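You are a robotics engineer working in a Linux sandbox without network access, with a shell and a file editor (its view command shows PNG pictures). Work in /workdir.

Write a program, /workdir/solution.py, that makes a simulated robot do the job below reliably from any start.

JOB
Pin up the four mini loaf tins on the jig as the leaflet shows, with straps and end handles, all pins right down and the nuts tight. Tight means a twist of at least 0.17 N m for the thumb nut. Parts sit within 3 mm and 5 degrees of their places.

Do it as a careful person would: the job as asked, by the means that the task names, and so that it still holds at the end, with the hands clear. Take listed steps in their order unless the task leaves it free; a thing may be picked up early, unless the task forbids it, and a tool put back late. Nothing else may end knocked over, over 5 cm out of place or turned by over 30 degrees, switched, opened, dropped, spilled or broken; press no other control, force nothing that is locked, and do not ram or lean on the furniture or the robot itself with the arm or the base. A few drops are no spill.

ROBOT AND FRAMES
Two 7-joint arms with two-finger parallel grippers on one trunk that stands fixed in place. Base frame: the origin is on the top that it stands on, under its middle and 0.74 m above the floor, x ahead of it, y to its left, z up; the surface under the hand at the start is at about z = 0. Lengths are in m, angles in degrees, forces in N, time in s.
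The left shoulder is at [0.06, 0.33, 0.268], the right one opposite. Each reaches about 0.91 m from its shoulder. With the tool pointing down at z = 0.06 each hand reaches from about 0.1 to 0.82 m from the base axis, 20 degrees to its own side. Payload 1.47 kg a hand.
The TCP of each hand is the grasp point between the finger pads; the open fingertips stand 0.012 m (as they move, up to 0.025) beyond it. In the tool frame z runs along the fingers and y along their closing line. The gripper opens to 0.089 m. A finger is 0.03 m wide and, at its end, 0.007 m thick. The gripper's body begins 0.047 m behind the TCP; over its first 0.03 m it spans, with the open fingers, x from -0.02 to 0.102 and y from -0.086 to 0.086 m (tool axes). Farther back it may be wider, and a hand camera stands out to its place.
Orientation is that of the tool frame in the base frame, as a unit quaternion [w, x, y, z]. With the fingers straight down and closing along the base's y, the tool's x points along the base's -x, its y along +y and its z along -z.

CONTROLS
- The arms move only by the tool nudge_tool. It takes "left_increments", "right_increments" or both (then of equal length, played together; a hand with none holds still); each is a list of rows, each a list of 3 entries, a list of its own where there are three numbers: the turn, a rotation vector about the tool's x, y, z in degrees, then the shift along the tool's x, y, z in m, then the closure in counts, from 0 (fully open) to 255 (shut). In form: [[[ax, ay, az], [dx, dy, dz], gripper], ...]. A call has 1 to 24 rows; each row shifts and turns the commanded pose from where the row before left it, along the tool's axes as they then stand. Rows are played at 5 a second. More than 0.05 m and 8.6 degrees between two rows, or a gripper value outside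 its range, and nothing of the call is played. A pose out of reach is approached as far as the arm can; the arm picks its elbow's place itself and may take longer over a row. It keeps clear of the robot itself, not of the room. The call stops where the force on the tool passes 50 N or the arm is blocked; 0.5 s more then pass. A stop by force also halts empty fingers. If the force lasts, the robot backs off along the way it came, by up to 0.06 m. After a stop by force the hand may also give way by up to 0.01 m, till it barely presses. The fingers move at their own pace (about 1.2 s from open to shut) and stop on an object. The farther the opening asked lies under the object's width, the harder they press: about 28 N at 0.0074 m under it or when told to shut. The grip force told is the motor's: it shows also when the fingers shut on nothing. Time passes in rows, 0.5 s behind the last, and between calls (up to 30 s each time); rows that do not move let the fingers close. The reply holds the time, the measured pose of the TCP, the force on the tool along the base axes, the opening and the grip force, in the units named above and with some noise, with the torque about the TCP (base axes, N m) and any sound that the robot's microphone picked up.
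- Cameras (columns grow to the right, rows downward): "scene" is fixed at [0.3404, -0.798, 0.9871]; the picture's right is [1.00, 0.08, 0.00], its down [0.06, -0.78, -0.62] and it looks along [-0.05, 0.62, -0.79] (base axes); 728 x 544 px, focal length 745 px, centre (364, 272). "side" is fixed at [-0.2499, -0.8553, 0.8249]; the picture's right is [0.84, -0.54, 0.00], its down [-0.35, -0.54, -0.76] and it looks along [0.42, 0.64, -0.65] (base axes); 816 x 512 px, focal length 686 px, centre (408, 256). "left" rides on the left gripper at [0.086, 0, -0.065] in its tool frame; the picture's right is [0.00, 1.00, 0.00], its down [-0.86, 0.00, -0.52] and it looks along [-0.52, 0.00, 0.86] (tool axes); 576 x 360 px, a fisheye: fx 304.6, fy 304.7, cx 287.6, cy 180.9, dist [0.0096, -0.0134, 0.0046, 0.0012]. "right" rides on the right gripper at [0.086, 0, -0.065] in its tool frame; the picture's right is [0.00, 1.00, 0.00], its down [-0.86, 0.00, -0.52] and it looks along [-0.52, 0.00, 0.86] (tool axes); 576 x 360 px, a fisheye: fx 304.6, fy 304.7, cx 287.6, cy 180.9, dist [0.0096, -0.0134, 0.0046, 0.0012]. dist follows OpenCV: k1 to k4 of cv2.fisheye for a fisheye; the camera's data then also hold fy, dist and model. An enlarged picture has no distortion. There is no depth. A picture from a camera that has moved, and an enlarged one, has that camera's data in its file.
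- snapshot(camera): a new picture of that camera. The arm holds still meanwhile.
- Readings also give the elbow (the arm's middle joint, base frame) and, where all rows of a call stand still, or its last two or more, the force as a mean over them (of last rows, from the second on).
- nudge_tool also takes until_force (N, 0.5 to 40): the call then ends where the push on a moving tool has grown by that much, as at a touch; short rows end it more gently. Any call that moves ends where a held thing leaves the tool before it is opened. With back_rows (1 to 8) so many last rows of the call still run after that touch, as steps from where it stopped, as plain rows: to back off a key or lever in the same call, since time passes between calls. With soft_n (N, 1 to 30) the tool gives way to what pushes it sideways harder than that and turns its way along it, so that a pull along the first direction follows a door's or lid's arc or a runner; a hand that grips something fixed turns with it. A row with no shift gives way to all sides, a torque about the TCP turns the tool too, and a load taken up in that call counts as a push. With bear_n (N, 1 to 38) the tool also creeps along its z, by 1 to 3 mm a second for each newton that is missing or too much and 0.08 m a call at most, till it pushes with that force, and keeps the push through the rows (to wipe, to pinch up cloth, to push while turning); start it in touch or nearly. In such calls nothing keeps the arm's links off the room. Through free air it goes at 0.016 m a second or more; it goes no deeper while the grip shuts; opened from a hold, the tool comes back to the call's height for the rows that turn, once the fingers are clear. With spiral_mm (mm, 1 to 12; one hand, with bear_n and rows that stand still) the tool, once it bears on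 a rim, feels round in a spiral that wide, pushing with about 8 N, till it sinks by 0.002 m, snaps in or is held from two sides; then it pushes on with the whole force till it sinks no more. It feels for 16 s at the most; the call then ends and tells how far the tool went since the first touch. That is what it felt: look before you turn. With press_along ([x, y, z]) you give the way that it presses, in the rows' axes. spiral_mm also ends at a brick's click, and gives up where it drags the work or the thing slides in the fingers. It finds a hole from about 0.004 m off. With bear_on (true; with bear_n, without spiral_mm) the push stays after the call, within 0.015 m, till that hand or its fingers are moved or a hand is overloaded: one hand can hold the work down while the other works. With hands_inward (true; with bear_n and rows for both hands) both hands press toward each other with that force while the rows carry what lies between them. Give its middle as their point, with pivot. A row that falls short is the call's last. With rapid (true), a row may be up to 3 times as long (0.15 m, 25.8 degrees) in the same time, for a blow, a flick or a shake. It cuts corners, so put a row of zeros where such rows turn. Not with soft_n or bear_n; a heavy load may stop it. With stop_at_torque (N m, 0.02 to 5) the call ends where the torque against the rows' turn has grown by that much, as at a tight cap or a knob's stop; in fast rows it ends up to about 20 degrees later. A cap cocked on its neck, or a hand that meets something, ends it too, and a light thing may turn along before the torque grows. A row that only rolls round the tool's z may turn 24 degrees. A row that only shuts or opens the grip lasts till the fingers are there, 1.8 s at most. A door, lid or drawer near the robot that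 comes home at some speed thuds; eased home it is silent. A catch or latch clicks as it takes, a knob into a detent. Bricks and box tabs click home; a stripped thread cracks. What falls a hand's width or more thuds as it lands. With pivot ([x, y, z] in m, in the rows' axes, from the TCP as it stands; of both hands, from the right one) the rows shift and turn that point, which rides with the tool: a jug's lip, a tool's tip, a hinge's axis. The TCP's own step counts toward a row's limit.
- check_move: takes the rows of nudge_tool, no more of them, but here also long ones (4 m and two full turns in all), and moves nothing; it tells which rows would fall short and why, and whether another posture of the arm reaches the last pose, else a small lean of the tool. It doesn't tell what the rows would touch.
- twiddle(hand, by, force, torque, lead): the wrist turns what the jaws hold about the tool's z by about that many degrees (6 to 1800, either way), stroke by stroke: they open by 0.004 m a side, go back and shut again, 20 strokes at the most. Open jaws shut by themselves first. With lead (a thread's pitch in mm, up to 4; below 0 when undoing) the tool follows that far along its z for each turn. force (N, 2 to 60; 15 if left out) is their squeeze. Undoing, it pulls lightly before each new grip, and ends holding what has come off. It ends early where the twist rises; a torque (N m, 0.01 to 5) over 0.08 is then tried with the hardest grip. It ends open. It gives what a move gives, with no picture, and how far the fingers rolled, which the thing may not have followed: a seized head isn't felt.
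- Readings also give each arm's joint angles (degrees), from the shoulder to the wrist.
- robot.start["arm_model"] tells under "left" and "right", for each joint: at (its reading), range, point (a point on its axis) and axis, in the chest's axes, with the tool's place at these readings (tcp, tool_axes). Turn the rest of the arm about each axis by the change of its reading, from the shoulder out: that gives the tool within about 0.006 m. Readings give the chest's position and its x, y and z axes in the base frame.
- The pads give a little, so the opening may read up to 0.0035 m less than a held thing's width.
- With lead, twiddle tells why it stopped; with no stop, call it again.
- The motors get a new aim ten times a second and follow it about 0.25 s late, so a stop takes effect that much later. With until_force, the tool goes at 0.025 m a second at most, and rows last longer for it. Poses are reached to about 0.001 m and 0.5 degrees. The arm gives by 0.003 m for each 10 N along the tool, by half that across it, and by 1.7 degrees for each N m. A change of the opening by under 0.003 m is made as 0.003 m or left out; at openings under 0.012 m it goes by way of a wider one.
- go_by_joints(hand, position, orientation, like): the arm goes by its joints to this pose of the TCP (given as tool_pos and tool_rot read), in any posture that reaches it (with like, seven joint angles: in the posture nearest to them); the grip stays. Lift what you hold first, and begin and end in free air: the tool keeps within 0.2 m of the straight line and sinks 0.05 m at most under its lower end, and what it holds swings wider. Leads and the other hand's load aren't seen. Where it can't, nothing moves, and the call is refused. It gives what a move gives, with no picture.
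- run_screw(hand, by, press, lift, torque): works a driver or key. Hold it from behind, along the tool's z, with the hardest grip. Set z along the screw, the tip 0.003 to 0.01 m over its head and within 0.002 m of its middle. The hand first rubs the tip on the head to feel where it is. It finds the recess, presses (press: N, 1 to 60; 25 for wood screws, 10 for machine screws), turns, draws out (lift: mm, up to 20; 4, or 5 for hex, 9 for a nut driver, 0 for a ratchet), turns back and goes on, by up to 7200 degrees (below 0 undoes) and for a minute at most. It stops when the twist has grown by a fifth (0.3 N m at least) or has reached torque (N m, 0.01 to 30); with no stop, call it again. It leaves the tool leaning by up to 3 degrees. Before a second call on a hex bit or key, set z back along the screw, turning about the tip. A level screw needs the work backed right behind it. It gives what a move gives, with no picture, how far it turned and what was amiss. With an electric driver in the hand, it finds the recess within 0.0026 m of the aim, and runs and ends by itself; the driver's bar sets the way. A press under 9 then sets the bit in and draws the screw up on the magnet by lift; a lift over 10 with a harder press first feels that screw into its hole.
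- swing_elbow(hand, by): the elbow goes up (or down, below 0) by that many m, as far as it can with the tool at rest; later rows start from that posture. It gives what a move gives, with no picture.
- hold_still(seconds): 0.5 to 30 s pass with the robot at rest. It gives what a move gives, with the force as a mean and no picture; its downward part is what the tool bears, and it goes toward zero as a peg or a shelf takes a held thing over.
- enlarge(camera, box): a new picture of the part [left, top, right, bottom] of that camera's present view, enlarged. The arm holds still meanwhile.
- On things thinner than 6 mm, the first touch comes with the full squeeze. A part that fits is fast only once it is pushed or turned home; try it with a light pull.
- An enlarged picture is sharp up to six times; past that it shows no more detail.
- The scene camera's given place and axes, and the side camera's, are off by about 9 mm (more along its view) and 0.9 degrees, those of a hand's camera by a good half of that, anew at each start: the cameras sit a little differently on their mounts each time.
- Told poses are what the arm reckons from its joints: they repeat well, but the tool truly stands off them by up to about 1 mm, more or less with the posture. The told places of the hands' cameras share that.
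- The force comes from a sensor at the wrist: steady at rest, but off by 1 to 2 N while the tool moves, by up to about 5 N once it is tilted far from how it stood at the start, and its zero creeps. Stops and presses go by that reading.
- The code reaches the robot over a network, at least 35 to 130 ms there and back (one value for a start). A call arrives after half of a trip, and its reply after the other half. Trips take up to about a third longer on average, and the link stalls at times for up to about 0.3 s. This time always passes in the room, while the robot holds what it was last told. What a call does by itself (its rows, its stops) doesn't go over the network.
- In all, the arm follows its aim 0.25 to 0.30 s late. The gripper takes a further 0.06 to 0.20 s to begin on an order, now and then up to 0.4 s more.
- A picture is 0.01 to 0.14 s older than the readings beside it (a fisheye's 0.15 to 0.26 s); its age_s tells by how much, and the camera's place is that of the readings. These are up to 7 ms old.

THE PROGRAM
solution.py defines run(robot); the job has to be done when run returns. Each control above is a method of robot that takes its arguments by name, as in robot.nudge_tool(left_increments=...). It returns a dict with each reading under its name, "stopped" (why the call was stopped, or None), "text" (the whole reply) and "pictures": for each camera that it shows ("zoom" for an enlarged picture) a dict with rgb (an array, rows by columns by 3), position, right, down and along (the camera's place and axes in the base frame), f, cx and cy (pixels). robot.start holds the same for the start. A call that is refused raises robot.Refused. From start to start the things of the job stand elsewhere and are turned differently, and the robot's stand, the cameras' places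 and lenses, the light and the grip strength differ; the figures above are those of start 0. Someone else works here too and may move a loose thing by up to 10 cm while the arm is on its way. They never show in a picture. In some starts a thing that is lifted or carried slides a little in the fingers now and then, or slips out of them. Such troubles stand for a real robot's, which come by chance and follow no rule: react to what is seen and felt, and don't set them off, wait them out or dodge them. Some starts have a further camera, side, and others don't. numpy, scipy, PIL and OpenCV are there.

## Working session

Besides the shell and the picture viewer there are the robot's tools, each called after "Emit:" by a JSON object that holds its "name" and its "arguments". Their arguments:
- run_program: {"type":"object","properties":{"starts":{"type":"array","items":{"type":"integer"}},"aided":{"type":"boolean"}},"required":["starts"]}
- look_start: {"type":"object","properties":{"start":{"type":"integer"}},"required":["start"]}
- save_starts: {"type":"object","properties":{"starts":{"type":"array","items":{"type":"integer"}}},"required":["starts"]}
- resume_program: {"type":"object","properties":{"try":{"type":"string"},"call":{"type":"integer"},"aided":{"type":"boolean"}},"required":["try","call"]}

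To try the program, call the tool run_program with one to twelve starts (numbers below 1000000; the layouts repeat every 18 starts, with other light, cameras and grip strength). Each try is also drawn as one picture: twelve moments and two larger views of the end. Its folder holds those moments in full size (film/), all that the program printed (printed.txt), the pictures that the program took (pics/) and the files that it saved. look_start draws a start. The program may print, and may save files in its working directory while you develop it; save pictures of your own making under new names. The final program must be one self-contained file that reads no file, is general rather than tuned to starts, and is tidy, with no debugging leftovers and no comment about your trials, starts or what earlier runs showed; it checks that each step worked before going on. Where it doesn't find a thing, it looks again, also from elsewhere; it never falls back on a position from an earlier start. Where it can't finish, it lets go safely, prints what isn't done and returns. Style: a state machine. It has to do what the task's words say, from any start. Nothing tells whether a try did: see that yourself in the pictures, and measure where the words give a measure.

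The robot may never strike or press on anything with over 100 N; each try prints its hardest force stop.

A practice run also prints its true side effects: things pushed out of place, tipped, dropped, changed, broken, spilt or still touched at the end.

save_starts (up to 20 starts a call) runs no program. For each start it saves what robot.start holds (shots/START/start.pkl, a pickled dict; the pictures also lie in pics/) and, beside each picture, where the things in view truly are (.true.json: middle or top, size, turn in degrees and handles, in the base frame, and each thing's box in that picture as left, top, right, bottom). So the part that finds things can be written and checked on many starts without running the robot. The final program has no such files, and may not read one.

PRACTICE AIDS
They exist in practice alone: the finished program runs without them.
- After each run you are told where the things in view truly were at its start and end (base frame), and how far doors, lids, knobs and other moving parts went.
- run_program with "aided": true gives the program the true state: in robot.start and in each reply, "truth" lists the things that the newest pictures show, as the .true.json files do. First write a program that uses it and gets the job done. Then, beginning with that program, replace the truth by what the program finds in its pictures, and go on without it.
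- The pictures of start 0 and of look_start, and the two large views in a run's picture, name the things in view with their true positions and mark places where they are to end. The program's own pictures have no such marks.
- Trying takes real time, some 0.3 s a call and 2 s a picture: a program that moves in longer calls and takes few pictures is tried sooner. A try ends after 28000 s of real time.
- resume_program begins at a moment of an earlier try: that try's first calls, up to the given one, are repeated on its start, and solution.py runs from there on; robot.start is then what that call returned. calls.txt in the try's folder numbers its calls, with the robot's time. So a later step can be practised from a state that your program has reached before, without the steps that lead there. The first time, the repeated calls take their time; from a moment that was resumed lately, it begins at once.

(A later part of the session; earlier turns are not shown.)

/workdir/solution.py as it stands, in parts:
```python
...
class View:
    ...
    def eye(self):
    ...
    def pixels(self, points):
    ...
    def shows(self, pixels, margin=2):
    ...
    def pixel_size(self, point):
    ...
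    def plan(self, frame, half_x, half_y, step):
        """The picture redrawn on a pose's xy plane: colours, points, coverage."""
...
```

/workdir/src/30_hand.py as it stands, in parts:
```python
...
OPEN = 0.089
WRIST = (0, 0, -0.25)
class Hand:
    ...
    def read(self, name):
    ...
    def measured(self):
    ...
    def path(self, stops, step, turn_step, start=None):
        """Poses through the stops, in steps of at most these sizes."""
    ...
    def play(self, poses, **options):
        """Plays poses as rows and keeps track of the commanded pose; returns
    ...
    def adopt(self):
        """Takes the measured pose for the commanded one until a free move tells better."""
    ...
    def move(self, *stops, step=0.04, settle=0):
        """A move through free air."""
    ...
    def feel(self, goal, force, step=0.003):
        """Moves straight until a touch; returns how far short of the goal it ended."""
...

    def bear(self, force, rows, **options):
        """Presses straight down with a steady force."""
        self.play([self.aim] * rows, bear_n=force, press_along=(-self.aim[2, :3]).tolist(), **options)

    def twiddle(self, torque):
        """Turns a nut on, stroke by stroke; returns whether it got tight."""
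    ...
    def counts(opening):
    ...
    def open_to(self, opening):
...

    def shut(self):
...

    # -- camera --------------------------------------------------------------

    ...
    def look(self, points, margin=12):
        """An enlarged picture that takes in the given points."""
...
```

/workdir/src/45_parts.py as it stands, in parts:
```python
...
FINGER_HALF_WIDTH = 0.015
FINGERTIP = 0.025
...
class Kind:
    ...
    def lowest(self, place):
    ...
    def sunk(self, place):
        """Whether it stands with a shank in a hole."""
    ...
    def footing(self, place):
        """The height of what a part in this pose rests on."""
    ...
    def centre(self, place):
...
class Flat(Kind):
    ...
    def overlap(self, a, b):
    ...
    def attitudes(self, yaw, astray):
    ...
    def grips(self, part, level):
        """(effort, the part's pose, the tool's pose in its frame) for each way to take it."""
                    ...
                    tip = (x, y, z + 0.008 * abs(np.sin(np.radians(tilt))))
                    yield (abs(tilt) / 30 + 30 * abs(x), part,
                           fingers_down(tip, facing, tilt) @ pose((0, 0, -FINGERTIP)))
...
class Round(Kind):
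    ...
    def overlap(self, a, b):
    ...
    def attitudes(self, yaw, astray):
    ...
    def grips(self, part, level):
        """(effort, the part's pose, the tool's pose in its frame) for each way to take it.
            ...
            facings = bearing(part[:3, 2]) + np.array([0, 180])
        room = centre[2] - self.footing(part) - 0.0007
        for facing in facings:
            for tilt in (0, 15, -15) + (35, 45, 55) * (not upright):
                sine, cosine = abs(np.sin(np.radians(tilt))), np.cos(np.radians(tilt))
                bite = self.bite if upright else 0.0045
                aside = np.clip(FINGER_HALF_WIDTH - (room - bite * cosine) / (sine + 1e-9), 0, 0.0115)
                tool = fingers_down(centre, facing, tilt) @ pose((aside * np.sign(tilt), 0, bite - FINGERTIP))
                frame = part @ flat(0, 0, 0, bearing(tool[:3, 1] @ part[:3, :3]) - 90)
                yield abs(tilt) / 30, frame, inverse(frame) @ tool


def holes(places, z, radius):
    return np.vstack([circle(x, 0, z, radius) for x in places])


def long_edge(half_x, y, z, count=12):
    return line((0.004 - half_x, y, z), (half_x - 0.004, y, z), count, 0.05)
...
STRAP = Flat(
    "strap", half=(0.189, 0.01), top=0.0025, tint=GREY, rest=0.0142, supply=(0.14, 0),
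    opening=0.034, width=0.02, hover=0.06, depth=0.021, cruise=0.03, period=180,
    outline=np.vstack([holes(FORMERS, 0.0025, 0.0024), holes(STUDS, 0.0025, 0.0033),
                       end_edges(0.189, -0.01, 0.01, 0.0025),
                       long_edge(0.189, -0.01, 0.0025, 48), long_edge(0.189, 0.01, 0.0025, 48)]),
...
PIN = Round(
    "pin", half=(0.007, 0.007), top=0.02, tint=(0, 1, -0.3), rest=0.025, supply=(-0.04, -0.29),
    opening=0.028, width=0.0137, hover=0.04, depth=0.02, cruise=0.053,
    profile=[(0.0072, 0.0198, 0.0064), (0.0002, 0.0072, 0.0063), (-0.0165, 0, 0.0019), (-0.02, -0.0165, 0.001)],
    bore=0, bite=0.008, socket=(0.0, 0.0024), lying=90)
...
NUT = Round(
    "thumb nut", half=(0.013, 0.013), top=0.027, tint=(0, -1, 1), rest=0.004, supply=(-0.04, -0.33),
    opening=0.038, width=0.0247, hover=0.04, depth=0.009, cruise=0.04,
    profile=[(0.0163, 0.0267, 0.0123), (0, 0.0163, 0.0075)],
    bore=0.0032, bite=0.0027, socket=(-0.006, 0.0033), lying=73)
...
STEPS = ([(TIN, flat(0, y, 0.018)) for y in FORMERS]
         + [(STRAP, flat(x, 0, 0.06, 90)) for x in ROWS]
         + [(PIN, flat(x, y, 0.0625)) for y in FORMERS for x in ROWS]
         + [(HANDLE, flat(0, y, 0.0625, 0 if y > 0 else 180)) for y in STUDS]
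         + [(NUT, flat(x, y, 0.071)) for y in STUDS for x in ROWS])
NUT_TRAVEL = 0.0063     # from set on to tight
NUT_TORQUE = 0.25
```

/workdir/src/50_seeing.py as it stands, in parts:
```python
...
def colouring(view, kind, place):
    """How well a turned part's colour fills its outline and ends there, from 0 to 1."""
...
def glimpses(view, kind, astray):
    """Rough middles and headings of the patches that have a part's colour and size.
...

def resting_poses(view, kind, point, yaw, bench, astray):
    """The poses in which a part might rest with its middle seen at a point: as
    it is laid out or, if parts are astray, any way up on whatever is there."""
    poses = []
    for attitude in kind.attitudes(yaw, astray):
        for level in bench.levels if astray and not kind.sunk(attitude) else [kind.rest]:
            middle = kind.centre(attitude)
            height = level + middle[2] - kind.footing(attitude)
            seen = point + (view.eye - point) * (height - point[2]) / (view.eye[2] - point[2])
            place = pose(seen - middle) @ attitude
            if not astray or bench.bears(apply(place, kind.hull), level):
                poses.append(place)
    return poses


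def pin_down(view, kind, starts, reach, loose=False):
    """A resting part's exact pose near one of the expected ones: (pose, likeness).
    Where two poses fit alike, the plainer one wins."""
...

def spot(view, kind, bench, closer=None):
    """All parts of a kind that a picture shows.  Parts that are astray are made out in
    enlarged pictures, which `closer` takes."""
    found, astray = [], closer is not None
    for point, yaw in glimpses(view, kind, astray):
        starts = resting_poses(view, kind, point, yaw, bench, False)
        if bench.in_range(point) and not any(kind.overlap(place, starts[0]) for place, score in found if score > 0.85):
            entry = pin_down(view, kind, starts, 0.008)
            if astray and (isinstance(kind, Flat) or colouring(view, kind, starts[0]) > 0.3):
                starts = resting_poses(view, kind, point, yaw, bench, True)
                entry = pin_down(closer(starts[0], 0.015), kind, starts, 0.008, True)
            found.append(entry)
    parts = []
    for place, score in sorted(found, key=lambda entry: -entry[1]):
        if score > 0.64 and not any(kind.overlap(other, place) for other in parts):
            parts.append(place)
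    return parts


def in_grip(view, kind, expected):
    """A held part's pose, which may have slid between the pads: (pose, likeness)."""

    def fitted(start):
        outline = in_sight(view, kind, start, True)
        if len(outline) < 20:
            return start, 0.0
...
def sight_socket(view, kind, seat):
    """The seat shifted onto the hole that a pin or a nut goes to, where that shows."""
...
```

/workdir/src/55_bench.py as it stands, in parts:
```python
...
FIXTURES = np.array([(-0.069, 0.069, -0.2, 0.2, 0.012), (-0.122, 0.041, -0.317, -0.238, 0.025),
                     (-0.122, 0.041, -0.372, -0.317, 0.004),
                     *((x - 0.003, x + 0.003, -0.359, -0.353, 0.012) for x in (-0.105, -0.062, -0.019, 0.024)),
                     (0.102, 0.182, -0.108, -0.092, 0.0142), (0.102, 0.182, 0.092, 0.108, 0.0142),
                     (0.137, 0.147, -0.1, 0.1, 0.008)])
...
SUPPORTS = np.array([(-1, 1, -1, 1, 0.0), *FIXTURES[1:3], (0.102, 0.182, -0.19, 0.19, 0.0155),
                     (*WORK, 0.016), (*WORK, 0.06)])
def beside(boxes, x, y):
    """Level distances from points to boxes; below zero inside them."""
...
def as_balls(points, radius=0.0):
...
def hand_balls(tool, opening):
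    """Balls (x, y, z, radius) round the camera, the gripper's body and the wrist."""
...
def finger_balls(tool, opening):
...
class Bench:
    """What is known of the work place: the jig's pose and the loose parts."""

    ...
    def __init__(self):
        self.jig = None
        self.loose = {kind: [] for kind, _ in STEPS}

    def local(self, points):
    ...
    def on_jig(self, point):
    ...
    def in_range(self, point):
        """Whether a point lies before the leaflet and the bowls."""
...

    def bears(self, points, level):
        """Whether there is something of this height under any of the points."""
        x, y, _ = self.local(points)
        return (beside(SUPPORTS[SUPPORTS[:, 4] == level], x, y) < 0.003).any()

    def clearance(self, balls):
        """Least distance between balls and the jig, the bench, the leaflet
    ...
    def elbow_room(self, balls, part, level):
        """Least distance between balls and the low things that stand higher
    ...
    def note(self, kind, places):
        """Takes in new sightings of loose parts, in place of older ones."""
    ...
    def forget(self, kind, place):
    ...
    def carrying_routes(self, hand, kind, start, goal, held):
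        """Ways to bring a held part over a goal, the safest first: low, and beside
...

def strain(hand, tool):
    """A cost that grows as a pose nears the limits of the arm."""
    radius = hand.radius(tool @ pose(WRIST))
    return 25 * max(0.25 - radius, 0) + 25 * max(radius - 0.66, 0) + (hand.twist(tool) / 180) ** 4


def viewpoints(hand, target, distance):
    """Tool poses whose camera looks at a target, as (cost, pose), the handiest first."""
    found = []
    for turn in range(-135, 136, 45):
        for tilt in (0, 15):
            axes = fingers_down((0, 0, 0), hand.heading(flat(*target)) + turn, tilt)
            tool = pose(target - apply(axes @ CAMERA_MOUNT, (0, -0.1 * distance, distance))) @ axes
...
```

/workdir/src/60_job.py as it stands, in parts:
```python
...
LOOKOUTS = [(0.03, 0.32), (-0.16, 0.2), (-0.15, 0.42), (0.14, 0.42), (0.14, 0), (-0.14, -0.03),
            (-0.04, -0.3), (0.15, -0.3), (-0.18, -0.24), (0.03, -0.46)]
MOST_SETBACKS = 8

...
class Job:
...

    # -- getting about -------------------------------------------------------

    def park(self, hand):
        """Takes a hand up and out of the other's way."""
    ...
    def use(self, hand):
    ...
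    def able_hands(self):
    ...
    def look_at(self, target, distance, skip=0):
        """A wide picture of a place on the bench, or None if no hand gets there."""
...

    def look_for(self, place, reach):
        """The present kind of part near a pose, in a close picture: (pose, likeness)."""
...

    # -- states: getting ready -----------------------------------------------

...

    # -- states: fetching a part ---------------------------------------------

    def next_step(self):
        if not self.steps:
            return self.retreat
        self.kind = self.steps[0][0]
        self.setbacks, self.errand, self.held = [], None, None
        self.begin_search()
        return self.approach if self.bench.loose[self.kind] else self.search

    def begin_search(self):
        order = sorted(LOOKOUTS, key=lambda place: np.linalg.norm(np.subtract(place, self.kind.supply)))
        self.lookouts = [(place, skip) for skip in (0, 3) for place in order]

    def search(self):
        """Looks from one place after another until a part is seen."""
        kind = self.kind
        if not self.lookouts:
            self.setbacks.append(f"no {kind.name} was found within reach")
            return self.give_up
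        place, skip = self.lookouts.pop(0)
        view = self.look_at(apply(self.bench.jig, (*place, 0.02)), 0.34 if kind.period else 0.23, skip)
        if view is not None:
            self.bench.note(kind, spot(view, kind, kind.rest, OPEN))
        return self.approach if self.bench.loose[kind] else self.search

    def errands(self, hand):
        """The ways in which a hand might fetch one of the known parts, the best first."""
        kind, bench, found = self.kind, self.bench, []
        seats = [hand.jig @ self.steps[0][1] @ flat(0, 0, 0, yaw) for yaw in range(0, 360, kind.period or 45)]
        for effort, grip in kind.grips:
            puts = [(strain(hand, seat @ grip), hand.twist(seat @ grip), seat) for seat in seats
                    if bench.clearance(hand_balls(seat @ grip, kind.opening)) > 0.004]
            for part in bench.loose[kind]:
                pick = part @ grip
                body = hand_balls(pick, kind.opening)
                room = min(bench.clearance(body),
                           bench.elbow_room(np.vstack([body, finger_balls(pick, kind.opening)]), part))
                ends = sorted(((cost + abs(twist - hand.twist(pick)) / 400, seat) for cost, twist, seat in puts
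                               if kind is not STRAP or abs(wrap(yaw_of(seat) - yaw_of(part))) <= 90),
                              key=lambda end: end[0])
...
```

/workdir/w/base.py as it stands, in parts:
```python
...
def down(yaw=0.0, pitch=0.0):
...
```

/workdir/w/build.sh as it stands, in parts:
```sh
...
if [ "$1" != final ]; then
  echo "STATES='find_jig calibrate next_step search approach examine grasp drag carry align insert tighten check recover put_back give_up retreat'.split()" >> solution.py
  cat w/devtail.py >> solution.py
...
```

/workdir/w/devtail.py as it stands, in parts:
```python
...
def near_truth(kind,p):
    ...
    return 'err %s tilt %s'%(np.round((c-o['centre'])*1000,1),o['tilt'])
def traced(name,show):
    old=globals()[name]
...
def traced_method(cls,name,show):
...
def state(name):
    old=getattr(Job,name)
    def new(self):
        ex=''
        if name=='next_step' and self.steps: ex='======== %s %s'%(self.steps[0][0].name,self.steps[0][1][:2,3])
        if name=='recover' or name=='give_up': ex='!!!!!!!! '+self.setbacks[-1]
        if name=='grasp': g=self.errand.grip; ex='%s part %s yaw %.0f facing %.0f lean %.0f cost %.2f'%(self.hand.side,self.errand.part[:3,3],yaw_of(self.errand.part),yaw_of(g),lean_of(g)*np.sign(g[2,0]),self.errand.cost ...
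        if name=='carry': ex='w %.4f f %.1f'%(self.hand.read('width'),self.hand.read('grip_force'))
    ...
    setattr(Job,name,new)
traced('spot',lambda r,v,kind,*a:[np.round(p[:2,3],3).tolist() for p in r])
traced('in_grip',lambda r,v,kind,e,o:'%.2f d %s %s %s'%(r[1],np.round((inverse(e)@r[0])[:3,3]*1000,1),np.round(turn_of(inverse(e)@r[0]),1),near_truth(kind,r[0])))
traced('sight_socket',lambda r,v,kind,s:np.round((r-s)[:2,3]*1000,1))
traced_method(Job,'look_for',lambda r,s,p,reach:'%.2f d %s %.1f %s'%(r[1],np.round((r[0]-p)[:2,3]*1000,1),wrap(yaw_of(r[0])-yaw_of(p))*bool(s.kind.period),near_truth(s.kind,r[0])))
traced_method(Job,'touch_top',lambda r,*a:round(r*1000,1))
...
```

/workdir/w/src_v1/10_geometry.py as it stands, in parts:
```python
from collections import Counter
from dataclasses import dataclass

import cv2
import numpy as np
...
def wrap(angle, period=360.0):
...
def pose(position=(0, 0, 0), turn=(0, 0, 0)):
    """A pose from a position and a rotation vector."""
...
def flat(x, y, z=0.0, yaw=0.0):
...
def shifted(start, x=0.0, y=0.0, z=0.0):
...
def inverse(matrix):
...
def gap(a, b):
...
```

View /workdir/w/m1.png

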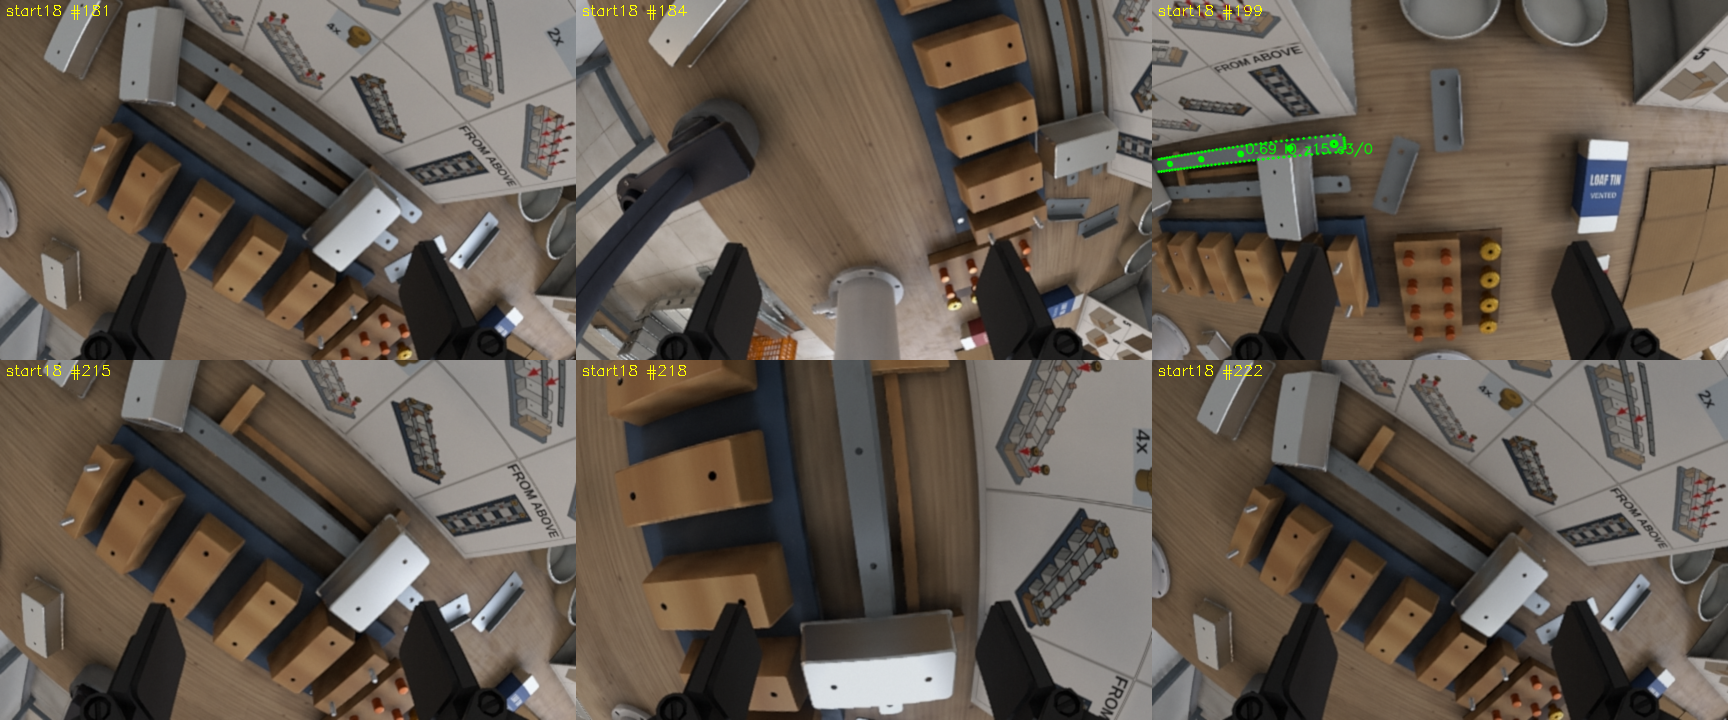

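```bash
cd /workdir; python3 - <<'EOF'
p='src/50_seeing.py'; s=open(p).read()
old=s[s.index('def resting_poses'):s.index('def pin_down')]
new='''def resting_poses(view, kind, point, yaw, bench, astray):
    """The poses in which a part might rest with its middle seen at a point: as
    it is laid out or, if parts are astray, any way up on whatever is there."""
    poses = []
    for attitude in kind.attitudes(yaw, astray):
        for level in bench.levels if astray else [kind.rest]:
            middle = kind.centre(attitude)
            height = level + middle[2] - kind.footing(attitude)
            seen = point + (view.eye - point) * (height - point[2]) / (view.eye[2] - point[2])
            place = pose(seen - middle) @ attitude
            on_its_block = kind is PIN and level == kind.rest and lean_of(place) < 10
            if not astray or (kind.sunk(place) == on_its_block and bench.bears(apply(place, kind.hull), level)):
                poses.append(place)
    return poses


'''
s=s.replace(old,new)
old=s[s.index('def spot(view'):s.index('def in_grip')]
new='''def spot(view, kind, bench, closer=None):
    """The loose parts of a kind that a picture shows.  Parts that are astray are
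    made out in enlarged pictures, which `closer` takes."""
    astray = closer is not None
    seated = [(bench.jig @ seat, 1.0) for other, seat in bench.filled if other is kind]
    found = list(seated)
    for point, yaw in glimpses(view, kind, astray):
        pixel = view.pixels(point)
        known = any(np.linalg.norm(view.pixels(kind.centre(place)) - pixel) * view.pixel_size(point) < kind.half[1]
                    for place, score in found if score > 0.85)
        if not known and view.shows(pixel, 12) and bench.in_range(point):
            start, = resting_poses(view, kind, point, yaw, bench, False)
            if not astray:
                found.append(pin_down(view, kind, [start], 0.008))
            elif isinstance(kind, Flat) or colouring(view, kind, start) > 0.3:
                starts = resting_poses(view, kind, point, yaw, bench, True) or [start]
                found.append(pin_down(closer(start, 0.028), kind, starts, 0.008, True))
    parts = []
    for place, score in sorted(found, key=lambda entry: -entry[1]):
        if score > 0.64 and not any(kind.overlap(other, place) for other in parts):
            parts.append(place)
    return parts[len(seated):]


'''
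s=s.replace(old,new)
open(p,'w').write(s)

p='src/45_parts.py'; s=open(p).read()
s=s.replace("opening=0.028, width=0.0137","opening=0.024, width=0.0137")
old=s[s.index("        room = centre[2] - self.footing(part) - 0.0007"):s.index("def holes(")]
new='''        room = centre[2] - self.footing(part) - 0.0007
        bite = self.bite if upright else 0.0045
        holds = [(0, 0), (15, None), (-15, None)]
        if not upright:
            holds += [(0, -0.009), (0, 0.009), (35, None), (45, None), (55, None)]
        for facing in facings:
            for tilt, aside in holds:
                if aside is None:
                    sine, cosine = abs(np.sin(np.radians(tilt))), np.cos(np.radians(tilt))
                    aside = np.sign(tilt) * np.clip(FINGER_HALF_WIDTH - (room - bite * cosine) / sine, 0, 0.0115)
                tool = fingers_down(centre, facing, tilt) @ pose((aside, 0, bite - FINGERTIP))
                frame = part @ flat(0, 0, 0, bearing(tool[:3, 1] @ part[:3, :3]) - 90)
                yield abs(tilt) / 60 + 20 * abs(aside), frame, inverse(frame) @ tool


'''
s=s.replace(old,new)
s=s.replace("yield (abs(tilt) / 30 + 30 * abs(x), part,","yield (abs(tilt) / 60 + 30 * abs(x), part,")
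open(p,'w').write(s)

p='src/55_bench.py'; s=open(p).read()
s=s.replace('''    """What is known of the work place: the jig's pose and the loose parts."""''','''    """What is known of the work place: the jig's pose, its filled seats and the loose parts."""''')
s=s.replace('''        self.jig = None
        self.loose''','''        self.jig = None
        self.filled = []
        self.loose''')
s=s.replace('''        return (beside(SUPPORTS[SUPPORTS[:, 4] == level], x, y) < 0.003).any()
''','''        free = (beside(FIXTURES[FIXTURES[:, 4] > level + 0.002], x, y) > -0.002).all(0)
        return (free & (beside(SUPPORTS[SUPPORTS[:, 4] == level], x, y) < 0.003)).any()
''')
old=s[s.index("def strain("):s.index("def viewpoints")]
new='''def strain(hand, tool):
    """A cost that grows as a pose nears the limits of the arm or the robot's own feet."""
    wrist = tool @ pose(WRIST)
    radius = hand.radius(wrist)
    feet = np.array([hand.shoulder * (1, side) for side in (-1, 1)] + [(0, 0)])
    near = np.linalg.norm(feet - tool[:2, 3], axis=1).min()
    inward = -tool[:2, 2] @ (wrist[:2, 3] - hand.shoulder) / radius
    return (25 * max(0.25 - radius, 0) + 25 * max(radius - 0.66, 0) + 15 * max(0.18 - near, 0)
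            + 6 * max(inward - 0.35, 0) + (hand.twist(tool) / 180) ** 4)


'''
s=s.replace(old,new)
open(p,'w').write(s)

p='src/30_hand.py'; s=open(p).read()
s=s.replace('''    def bear(self, force, rows, **options):
        """Presses straight down with a steady force."""
        self.play([self.aim] * rows, bear_n=force, press_along=(-self.aim[2, :3]).tolist(), **options)
''','''    def bear(self, force, rows, way=(), **options):
        """Presses straight down with a steady force, at rest and then along a way."""
        self.play([self.aim] * rows + list(way), bear_n=force,
                  press_along=(-self.aim[2, :3]).tolist(), **options)
''')
s=s.replace('''    # -- camera ---''','''    def is_empty(self):
        return self.closure < 255 or self.read("width") < 0.001

    # -- camera ---''')
open(p,'w').write(s)
EOF
cat > src/57_plans.py <<'EOF'


# ---------------------------------------------------------------------------
# Choosing how to move a part
# ---------------------------------------------------------------------------

# Open places on the bench, from the jig, where a part may be laid by.
LAY_BYS = [(0, 0.3), (0.11, 0.3), (-0.11, 0.3), (0, 0.4), (0.11, 0.4),
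           (-0.15, 0.1), (-0.15, -0.08), (0.17, -0.3)]
MOST_COST = 9


@dataclass
class Errand:
    """One way to move a part."""
    cost: float
    hand: Hand
    part: np.ndarray
    grip: np.ndarray        # the tool's pose in the part's frame
    goals: list             # where it may go, the handiest first

    @property
    def pick(self):
        return self.part @ self.grip


class Planner:
    """Rates the ways to bring the loose parts of one kind to one seat."""

    def __init__(self, bench, hands, kind, seat):
        self.bench, self.hands, self.kind, self.seat = bench, hands, kind, seat
        self.misses = []    # tool poses that have been tried in vain

    def awkwardness(self, hand, tools, opening, part):
        """The cost of working at a part with the tool in these poses."""
        body = np.vstack([hand_balls(tool, opening) for tool in tools])
        fingers = np.vstack([finger_balls(tool, opening) for tool in tools])
        room = min(self.bench.clearance(body),
                   self.bench.elbow_room(np.vstack([body, fingers]), part, self.kind.footing(part)))
        if room < 0.001:
            return np.inf
        repeats = sum(gap(miss, tools[0]) < 0.008 and np.linalg.norm(turn_of(inverse(miss) @ tools[0])) < 12
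                      for miss in self.misses)
        return strain(hand, tools[0]) + 100 * max(0.012 - room, 0) + 4 * repeats

    def picks(self, hand, part, source):
        """(cost, pose of the part, grip) for each way to take a part that is now at `source`."""
        for effort, frame, grip in self.kind.grips(part, self.kind.footing(part)):
            cost = effort + self.awkwardness(hand, [frame @ grip], self.kind.opening, source)
            if cost < MOST_COST:
                yield cost, frame, grip

    def errands(self, hand, part, goals, source):
        """The ways to bring a part to one of the goals, which are (cost, pose) pairs."""
        kind = self.kind
        goals = [(cost, goal @ flat(0, 0, 0, spin)) for cost, goal in goals
                 for spin in range(0, 360, kind.period if goal[2, 2] > 0.95 else 180)]
        for cost, frame, grip in self.picks(hand, part, source):
            ends, twist = [], hand.twist(frame @ grip)
            for extra, goal in goals:
                put = goal @ grip
                swung = kind is STRAP and abs(wrap(yaw_of(goal) - yaw_of(part))) > 90
                if put[2, 2] < -0.69 and not swung and self.bench.clearance(hand_balls(put, kind.opening)) > 0.004:
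                    ends.append((extra + strain(hand, put) + abs(hand.twist(put) - twist) / 400
                                 + lean_of(put) / 60 + max(lean_of(put) - 30, 0) / 10, goal))
            if ends:
                ends.sort(key=lambda end: end[0])
                yield Errand(cost + ends[0][0], hand, frame, grip, [goal for _, goal in ends[:3]])

    def onward(self, part, source):
        """The ways to the seat from a pose."""
        return [errand for hand in self.hands
                for errand in self.errands(hand, part, [(0, hand.jig @ self.seat)], source)]

    def to_seat(self):
        """Errands straight to the seat: what lies in the way on the jig goes first, then the nearest."""
        errands = []
        for part in self.bench.loose[self.kind]:
            for errand in self.onward(part, part):
                errand.cost += 4 * gap(part, self.bench.jig @ self.seat) - 3 * self.bench.on_jig(part[:3, 3])
                errands.append(errand)
        return errands

    def to_lay_by(self):
        """Errands that lay a part by in the open, so that it can be taken afresh."""
        kind, bench, errands = self.kind, self.bench, []
        for part in bench.loose[kind]:
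            lean = 0 if isinstance(kind, Flat) else kind.lying if part[2, 2] > -0.95 else 90
            rated = []
            for x, y in LAY_BYS:
                for yaw in range(0, 360, 30):
                    place = bench.jig @ flat(x, y, 0, yaw) @ pose(turn=(0, lean, 0))
                    place = shifted(place, z=-kind.lowest(place))
                    if bench.elbow_room(as_balls(apply(place, kind.hull)), part, 0) > 0.025:
                        rated += [(errand, place) for errand in best_of(self.onward(place, part), 1)]
            rated.sort(key=lambda entry: entry[0].cost)
            goals = list(islice(((errand.cost - rated[0][0].cost, place) for errand, place in rated[:30]
                                 if self.way_in(errand, kind.opening)), 8))
            errands += [errand for hand in self.hands for errand in self.errands(hand, part, goals, part)]
        return errands

    def drags(self):
        """Errands that slide a part, under the shut fingertips, to where it can be taken."""
        kind, bench, errands = self.kind, self.bench, []
        for part in bench.loose[kind]:
            hull, level, rated = apply(part, kind.hull), kind.footing(part), []
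            least = min(bench.elbow_room(as_balls(hull), part, level), 0.003) - 0.002
            for angle in range(0, 360, 15):
                for length in (0.025, 0.05, 0.08, 0.11):
                    way = apply(flat(0, 0, 0, yaw_of(bench.jig) + angle), (length, 0, 0))
                    track = np.vstack([hull + share * way for share in np.linspace(0, 1, 12)])
                    goal = shifted(part, *way)
                    if (bench.elbow_room(as_balls(track), part, level) < least
                            or not bench.in_range(goal[:3, 3]) or not bench.bears(hull + way, bench.level_of(level))):
                        break
                    costs = [cost for hand in self.hands for cost, _, _ in self.picks(hand, goal, part)]
                    rated.append((min(costs, default=MOST_COST) + 8 * length, way))
            for extra, way in sorted(rated, key=lambda entry: entry[0])[:6]:
                top = (*kind.centre(part)[:2] - 0.4 * kind.half[1] * way[:2] / np.linalg.norm(way), hull[:, 2].max())
                for hand, facing, tilt in product(self.hands, range(0, 360, 30), (0, 20, -20)):
                    tool = fingers_down(top, facing, tilt) @ pose((0.014 * np.sign(tilt), 0, -FINGERTIP))
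                    cost = self.awkwardness(hand, [shifted(tool, *share * way) for share in (0, 0.3, 0.6, 1)], 0, part)
                    errands.append(Errand((extra + cost) / 2 + abs(tilt) / 60, hand, part,
                                          inverse(part) @ tool, [shifted(part, *way)]))
        return errands

    def way_in(self, errand, opening):
        """Stops to where the fingers point at an errand's part, if the arm gets on to it."""
        hand = errand.hand
        stops = self.bench.route(hand, hand.aim, errand.pick @ pose((0, 0, -self.kind.hover)), opening)
        return stops if self.bench.passable(hand, stops + [errand.pick], opening) else None


def best_of(errands, count):
    return sorted((errand for errand in errands if errand.cost < MOST_COST),
                  key=lambda errand: errand.cost)[:count]
EOF
python3 - <<'EOF'
p='/workdir/src/55_bench.py'; s=open(p).read()
s=s.replace('''    def bears(self''','''    def level_of(self, height):
        return self.levels[abs(self.levels - height).argmin()]

    def bears(self''')
open(p,'w').write(s)
p='/workdir/src/10_geometry.py'; s=open(p).read()
s=s.replace("from dataclasses import dataclass\n","from dataclasses import dataclass\nfrom itertools import islice, product\n")
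open(p,'w').write(s)

p='/workdir/src/60_job.py'; s=open(p).read()
head=s[:s.index("MOST_SETBACKS = 8")]
about=s[s.index("    # -- getting about"):s.index("    def look_for(")]
ready=s[s.index("    # -- states: getting ready"):s.index("    # -- states: fetching a part")]
new=head+'''MOST_SETBACKS = 16      # for one part
MOST_RETRIES = 2        # with one grip, or with a part that has been set in


class Job:
    def __init__(self, robot):
        self.robot = robot
        self.hands = [Hand(robot, side) for side in ("left", "right")]
        self.hand = None
        self.bench = Bench()
        self.spills = {kind: [] for kind, _ in STEPS}   # where parts went astray
        self.setbacks, self.lookouts, self.retries = [], [], 0
        self.kind = self.planner = self.errand = None
        self.goal = None        # where the part in hand goes
        self.held = None        # its pose in the tool's frame
        self.to_seat = False    # whether the goal is its seat
        self.set_in = False     # whether it has been let go there
        self.tight = False

    def run(self):
        state = self.find_jig
        while state:
            try:
                state = state()
            except (Setback, self.robot.Refused) as trouble:
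                self.setbacks.append(str(trouble))
                state = self.recover if len(self.setbacks) < MOST_SETBACKS else self.give_up

'''+about+'''    def closer(self, place, reach):
        """An enlarged picture of a part and its surroundings."""
        points = apply(place, self.kind.hull)
        return self.hand.look(np.vstack([points + (x, y, 0) for x in (-reach, reach) for y in (-reach, reach)]))

    def back_off(self):
        hand = self.hand
        hand.adopt()
        if hand.aim[2, 3] < 0.15:
            hand.move(hand.aim @ pose((0, 0, -0.04)), step=0.015)

'''+ready+'''    # -- states: fetching a part ---------------------------------------------

    def next_step(self):
        if len(self.bench.filled) == len(STEPS):
            return self.retreat
        self.kind, seat = STEPS[len(self.bench.filled)]
        self.planner = Planner(self.bench, self.able_hands(), self.kind, seat)
        self.setbacks, self.set_in = [], False
        self.begin_search()
        return self.approach if self.bench.loose[self.kind] else self.search

    def begin_search(self):
        spills = self.spills[self.kind][::-1]
        middle = spills[0] if spills else self.kind.supply
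        others = sorted(LOOKOUTS, key=lambda place: np.linalg.norm(np.subtract(place, middle)))
        self.lookouts = [(place, skip) for skip in (0, 3, 6) for place in spills[:3] + others]

    def lose(self, place):
        """Notes that a part has gone astray near a pose."""
        self.bench.forget(self.kind, place)
        self.spills[self.kind].append(self.bench.local(place[:3, 3])[:2])
        self.held, self.set_in = None, False
        self.begin_search()

    def search(self):
        """Looks from one place after another until a part is seen."""
        kind = self.kind
        if not self.lookouts:
            self.setbacks.append(f"no {kind.name} was found that can be taken")
            return self.give_up
        place, skip = self.lookouts.pop(0)
        if skip and not self.spills[kind]:
            self.spills[kind].append(kind.supply)
        view = self.look_at(apply(self.bench.jig, (*place, 0.02)), 0.34 if isinstance(kind, Flat) else 0.23, skip)
        if view is None:
            return self.search
        self.bench.note(kind, spot(view, kind, self.bench, self.closer if self.spills[kind] else None))
        return self.approach if self.bench.loose[kind] else self.search

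    def lifted(self, errand):
        """The tool's pose with an errand's part raised to where it is carried."""
        return shifted(errand.pick, z=max(self.kind.cruise - self.kind.lowest(errand.part), 0.015))

    def try_out(self, errands, opening):
        """Takes a hand to the start of one errand after another, the handiest first."""
        choices = {hand: best for hand in self.able_hands()
                   if (best := best_of([errand for errand in errands if errand.hand is hand], 40))}
        for hand in sorted(choices, key=lambda h: choices[h][0].cost + 0.4 * (h is not self.hand)):
            self.use(hand)
            for errand in choices[hand]:
                if way_in := self.planner.way_in(errand, opening):
                    self.errand = errand
                    hand.closure = hand.counts(opening)
                    self.planner.misses.append(errand.pick)
                    hand.move(*way_in, settle=2)
                    self.planner.misses.pop()
                    yield errand

    def approach(self):
        """Points the fingers at a part that can be taken to the seat, or else to a lay-by."""
        kind, bench = self.kind, self.bench
        for self.to_seat, plan in ((True, self.planner.to_seat), (False, self.planner.to_lay_by)):
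            for errand in self.try_out(plan(), kind.opening):
                hand, lift = errand.hand, self.lifted(errand)
                for self.goal in errand.goals:
                    if any(bench.passable(hand, [errand.pick, lift, *route, self.goal @ errand.grip], kind.opening)
                           for route in bench.carrying_routes(hand, kind, lift, self.goal, inverse(errand.grip))):
                        return self.examine
        return self.drag

    def look_again(self):
        """Measures the errand's part anew; returns whether it was much as expected."""
        kind, bench, errand = self.kind, self.bench, self.errand
        view, astray = self.closer(errand.part, 0.01), bool(self.spills[kind])
        starts = [errand.part]
        if astray:
            starts += resting_poses(view, kind, kind.centre(errand.part), yaw_of(errand.part), bench, True)
        found, score = pin_down(view, kind, starts, 0.01, astray)
        if score < 0.58:
            self.lose(errand.part)
            raise Setback(f"the {kind.name} was no longer where it had been seen")
        bench.forget(kind, errand.part)
        bench.note(kind, [found])
        spin = bearing(errand.part[:3, 1] @ found[:3, :3]) - 90
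        if isinstance(kind, Flat) or abs(found[2, 2]) < 0.95:
            spin = 180 * round(spin / 180) * (kind.period < 360)
        found = found @ flat(0, 0, 0, spin)
        change = inverse(errand.part) @ found
        if np.linalg.norm(turn_of(change)) > 12:
            raise Setback(f"the {kind.name} lay otherwise than it had seemed")
        errand.part = found
        return np.linalg.norm(change[:3, 3]) < 0.005 and np.linalg.norm(turn_of(change)) < 4

    def examine(self):
        """A last look at the part, which may have been moved."""
        for _ in range(3):
            if self.look_again():
                break
            self.hand.move(self.errand.pick @ pose((0, 0, -self.kind.hover)), settle=2)
        self.hand.move(self.errand.pick @ pose((0, 0, -0.6 * self.kind.hover)))
        return self.grasp

    def grasp(self):
        kind, hand, errand = self.kind, self.hand, self.errand
        self.planner.misses.append(errand.pick)
        if hand.feel(errand.pick, 5, 0.005) > (0.004 if self.spills[kind] else 0.002):
            self.lose(errand.part)
            raise Setback(f"the fingers met something on the way to the {kind.name}")
        hand.shut()
        if not hand.holds(kind.width):
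            self.lose(errand.part)
            raise Setback(f"the fingers did not close on the {kind.name}")
        self.planner.misses.pop()
        self.bench.forget(kind, errand.part)
        self.held, self.retries = inverse(hand.measured()) @ errand.part, 0
        hand.move(self.lifted(errand), step=0.012)
        return self.carry

    def drag(self):
        """Slides a part that the fingers cannot get round to where they can."""
        kind, bench = self.kind, self.bench
        for errand in self.try_out(self.planner.drags(), 0.004):
            hand, way = errand.hand, (errand.goals[0] - errand.part)[:3, 3]
            if bench.passable(hand, [errand.pick, shifted(errand.pick, *way)], 0.004):
                self.look_again()
                self.planner.misses.append(errand.pick)
                hand.move(shifted(errand.pick, z=0.015))
                hand.feel(shifted(errand.pick, z=-0.006), 3, 0.002)
                bench.forget(kind, errand.part)
                self.lose(shifted(errand.part, *way))
                hand.bear(5, 5, hand.path([shifted(hand.aim, *way)], 0.006, 8))
                hand.move(shifted(hand.aim, z=0.03), step=0.01)
                raise Setback(f"the {kind.name} lay where it could not be gripped")
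        bench.loose[kind] = []
        return self.search

    # -- states: setting it in -----------------------------------------------

    def tool_for(self, goal, above=0.0):
        return shifted(goal, z=above) @ inverse(self.held)

    def carry(self):
        kind, hand = self.kind, self.hand
        for route in self.bench.carrying_routes(hand, kind, hand.aim, self.goal, self.held):
            if self.bench.passable(hand, route, kind.width):
                hand.move(*route, step=0.03, settle=2)
                return self.align if self.to_seat else self.lay_by
        raise Setback(f"there was no way to carry the {kind.name}")

    def set_down(self):
        """Lowers the held part until it touches, and lets go."""
        hand, place = self.hand, self.hand.aim @ self.held
        hand.feel(shifted(hand.aim, z=-self.kind.lowest(place) - 0.01), 3, 0.0025)
        self.lose(place)
        hand.open_to(max(self.kind.opening, hand.read("width") + 0.008))

    def lay_by(self):
        self.set_down()
        raise Setback(f"the {self.kind.name} had to be gripped afresh")

    def align(self):
        """Measures the part in the fingers and brings it exactly over its seat."""
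        kind, hand = self.kind, self.hand
        for _ in range(3):
            if not hand.holds(kind.width):
                raise Setback(f"the {kind.name} slipped")
            expected = hand.measured() @ self.held
            view = hand.look(np.vstack([apply(expected, kind.hull), self.goal[:3, 3]]), 25)
            found, score = in_grip(view, kind, expected)
            if score < 0.45:
                raise Setback(f"the {kind.name} was not made out between the fingers")
            self.held = inverse(view.tool) @ found
            if isinstance(kind, Round):
                self.goal = sight_socket(view, kind, self.goal)
            over = self.tool_for(self.goal, kind.depth + 0.008)
            small = np.linalg.norm((over - hand.aim)[:3, 3]) < 0.004
            hand.move(over, step=0.01, settle=0 if small else 2)
            if small:
                break
        return self.insert

    def insert(self):
        kind, hand = self.kind, self.hand
        home = self.tool_for(self.goal)
        slack = 0.004 if lean_of(home) < 32 else 0.009      # slanting fingers touch down first

        def stuck():
            return hand.measured()[2, 3] - home[2, 3] > slack

        hand.move(shifted(home, z=kind.depth + 0.004), step=0.01)
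        hand.feel(shifted(home, z=-0.002), 4, 0.0025)
        if stuck():
            hand.bear(8, 10)
        if stuck():
            hand.bear(12 if kind is PIN else 8, 2, spiral_mm=3.5)
        if stuck() or not hand.holds(kind.width):
            raise Setback(f"the {kind.name} did not go onto its seat")
        hand.open_to(kind.width + 0.013)
        self.held, self.set_in, self.tight, self.retries = None, True, False, 0
        return self.tighten if kind is NUT else self.check

    def tighten(self):
        """Runs the nut down with the fingers upright over the stud."""
        hand = self.hand
        hand.open_to(NUT.opening)
        height = self.goal[2, 3] + 0.044
        for _ in range(7):
            hand.move(fingers_down((*self.goal[:2, 3], height), yaw_of(hand.aim)), step=0.01)
            self.tight = hand.twiddle(NUT_TORQUE)
            if self.tight:
                return self.check
            height = max(hand.aim[2, 3], self.goal[2, 3] + 0.045 - NUT_TRAVEL)
        raise Setback("the thumb nut did not get tight")

    def check(self):
        """Looks whether a flat part sits in its place; feels whether a pin or a nut is down."""
        kind, hand = self.kind, self.hand
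        hand.move(shifted(hand.aim, z=kind.hover), step=0.02, settle=2)
        if isinstance(kind, Flat):
            found, score = pin_down(self.closer(self.goal, 0.005), kind, [self.goal], 0.005)
            if score < 0.35 or gap(found, self.goal) > 0.003:
                raise Setback(f"the {kind.name} was not seen in its place")
        else:
            proud = self.touch_top(shifted(self.goal, z=kind.top - NUT_TRAVEL * (kind is NUT)))
            if proud < -0.004:
                self.lose(self.goal)
                raise Setback(f"the {kind.name} was not felt in its place")
            if kind is NUT and not self.tight:
                return self.tighten
            if proud > 0.0015:
                self.tight = False
                if kind is PIN and self.retries == MOST_RETRIES:
                    self.lose(self.goal)
                    self.bench.note(kind, [shifted(self.goal, z=proud)])
                raise Setback(f"the {kind.name} was not right down")
        self.bench.filled.append(STEPS[len(self.bench.filled)])
        return self.next_step

    def touch_top(self, top):
        """Presses on a seated part with shut fingers; returns how far it stands proud."""
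        hand = self.hand
        hand.closure = hand.counts(0.004)
        tool = fingers_down(top[:3, 3] + (0, 0, fingertip_reach(0.004)), yaw_of(hand.aim))
        hand.move(shifted(tool, z=0.025), settle=3)
        hand.move(shifted(tool, z=0.011), step=0.01)
        hand.feel(shifted(tool, z=-0.006), 6 + 6 * self.retries, 0.002)
        proud = hand.measured()[2, 3] - tool[2, 3]
        hand.move(shifted(tool, z=0.02), step=0.01)
        return proud

    # -- states: trouble and the end -----------------------------------------

    def recover(self):
        """Finds out where the part is now, and goes on from there."""
        kind, hand = self.kind, self.hand
        if kind is None:
            self.back_off()
            return self.find_jig
        self.retries += 1
        if self.held is not None:
            hand.shut()
            place = hand.measured() @ self.held
            if not hand.is_empty():
                if self.retries > 2 * MOST_RETRIES:
                    return self.lay_by
                if self.retries > MOST_RETRIES or not hand.holds(kind.width):
                    self.goal, self.to_seat = self.errand.part, False
                hand.move(shifted(hand.aim, z=0.015), step=0.01)
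                return self.carry
            self.lose(place)
            self.set_in, self.tight, self.retries = self.to_seat and gap(place, self.goal) < 0.008, False, 1
        if hand.read("width") < kind.opening - 0.003:
            hand.open_to(kind.opening)
        self.back_off()
        if self.set_in and self.retries > MOST_RETRIES:
            self.lose(self.goal)
        return self.check if self.set_in else self.search

    def give_up(self):
        left = Counter(kind.name for kind, _ in STEPS[len(self.bench.filled):])
        print(f"Stopped because {self.setbacks[-1]}. Not done:",
              ", ".join(f"{count} x {name}" for name, count in left.items()))
        return self.retreat

    def retreat(self):
        """Lets go of whatever is held and takes the hand clear."""
        hand = self.hand
        for action in (lambda: self.held is None or hand.is_empty() or self.set_down(),
                       self.back_off, lambda: self.park(hand), lambda: hand.open_to(OPEN)):
            try:
                action()
            except (Setback, self.robot.Refused) as trouble:
                print(f"While getting clear, {trouble}.")
        return None


def run(robot):
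    Job(robot).run()
'''
open(p,'w').write(new)

p='/workdir/w/devtail.py'; s=open(p).read()
s=s.replace("""if name=='next_step' and self.steps: ex='======== %s %s'%(self.steps[0][0].name,self.steps[0][1][:2,3])""","""n=len(self.bench.filled)
        if name=='next_step':
            pickle.dump({h.side:(h.mount,h.jig) for h in self.hands},open('cal.pkl','wb'))
            if n<len(STEPS): ex='======== %d %s %s'%(n,STEPS[n][0].name,STEPS[n][1][:2,3])""")
s=s.replace("""g=self.errand.grip; ex='%s part %s yaw %.0f facing %.0f lean %.0f cost %.2f'%(self.hand.side,self.errand.part[:3,3],yaw_of(self.errand.part),yaw_of(g),lean_of(g)*np.sign(g[2,0]),self.errand.cost)""",
"""g=self.errand.pick; q=self.goal@self.errand.grip; ex='%s part %s facing %.0f lean %.0f cost %.2f -> %s %.0f %.0f %s'%(self.hand.side,desc(self.kind,self.errand.part),yaw_of(g),lean_of(g)*np.sign(g[2,0]),self.errand.cost,'seat' if self.to_seat else 'LAYBY %s'%np.round(self.bench.local(self.goal[:3,3]),2),yaw_of(q),lean_of(q)*np.sign(q[2,0]),near_truth(self.kind,self.errand.part))""")
s=s.replace("def traced(name,show):","""def desc(kind,p): return '(%.3f %.3f z%.0f l%.0f y%.0f)'%(*apply(inverse(JOB.bench.jig),kind.centre(p))[:2],1000*kind.footing(p),np.degrees(np.arccos(np.clip(p[2,2],-1,1))),yaw_of(p) if abs(p[2,2])>.8 else bearing(-p[:3,2]))
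def traced(name,show):""")
s=s.replace("    def new(self):\n        ex=''","    def new(self):\n        global JOB\n        JOB=self; ex=''")
s=s.replace("[np.round(p[:2,3],3).tolist() for p in r]","' '.join(desc(kind,p) for p in r)")
s=s.replace("lambda r,v,kind,e,o:","lambda r,v,kind,e:")
i=s.index("traced_method(Job,'look_for'"); j=s.index("\n",i)
s=s[:i]+"""_pd=pin_down
def pin_down(view,kind,starts,reach,loose=False):
    r=_pd(view,kind,starts,reach,loose)
    if sys._getframe(1).f_code.co_name in('look_again','check'):
        d=inverse(starts[0])@r[0]; print('      #%d'%(len(ROBOT.log)-1),'look %.2f d %s %s %s'%(r[1],np.round((r[0]-starts[0])[:3,3]*1000,1),desc(kind,r[0]) if loose else '',near_truth(kind,r[0])))
    return r
for _m in('to_seat','to_lay_by','drags'): traced_method(Planner,_m,lambda r,*a:'%d errands %s'%(len(r),[(e.hand.side[0],round(float(e.cost),1)) for e in best_of(r,3)]))
_passable=Bench.passable
def passable(self,hand,stops,opening):
    n=len(ROBOT.log); r=_passable(self,hand,stops,opening)
    if not r: print('         no way (%s)'%('room' if n==len(ROBOT.log) else 'arm'),sys._getframe(1).f_code.co_name,hand.side[0],np.round(stops[-1][:3,3],2),'f%.0f l%.0f'%(yaw_of(stops[-1]),lean_of(stops[-1])*np.sign(stops[-1][2,0])))
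    return r
Bench.passable=passable"""+s[j:]
open(p,'w').write(s)
EOF
sed -i "s/carry align insert tighten check recover put_back give_up/carry lay_by align insert tighten check recover give_up/" w/build.sh; w/build.sh dev; python3 -m pyflakes solution.py 2>/dev/null | head
```

```text
1863 solution.py
```

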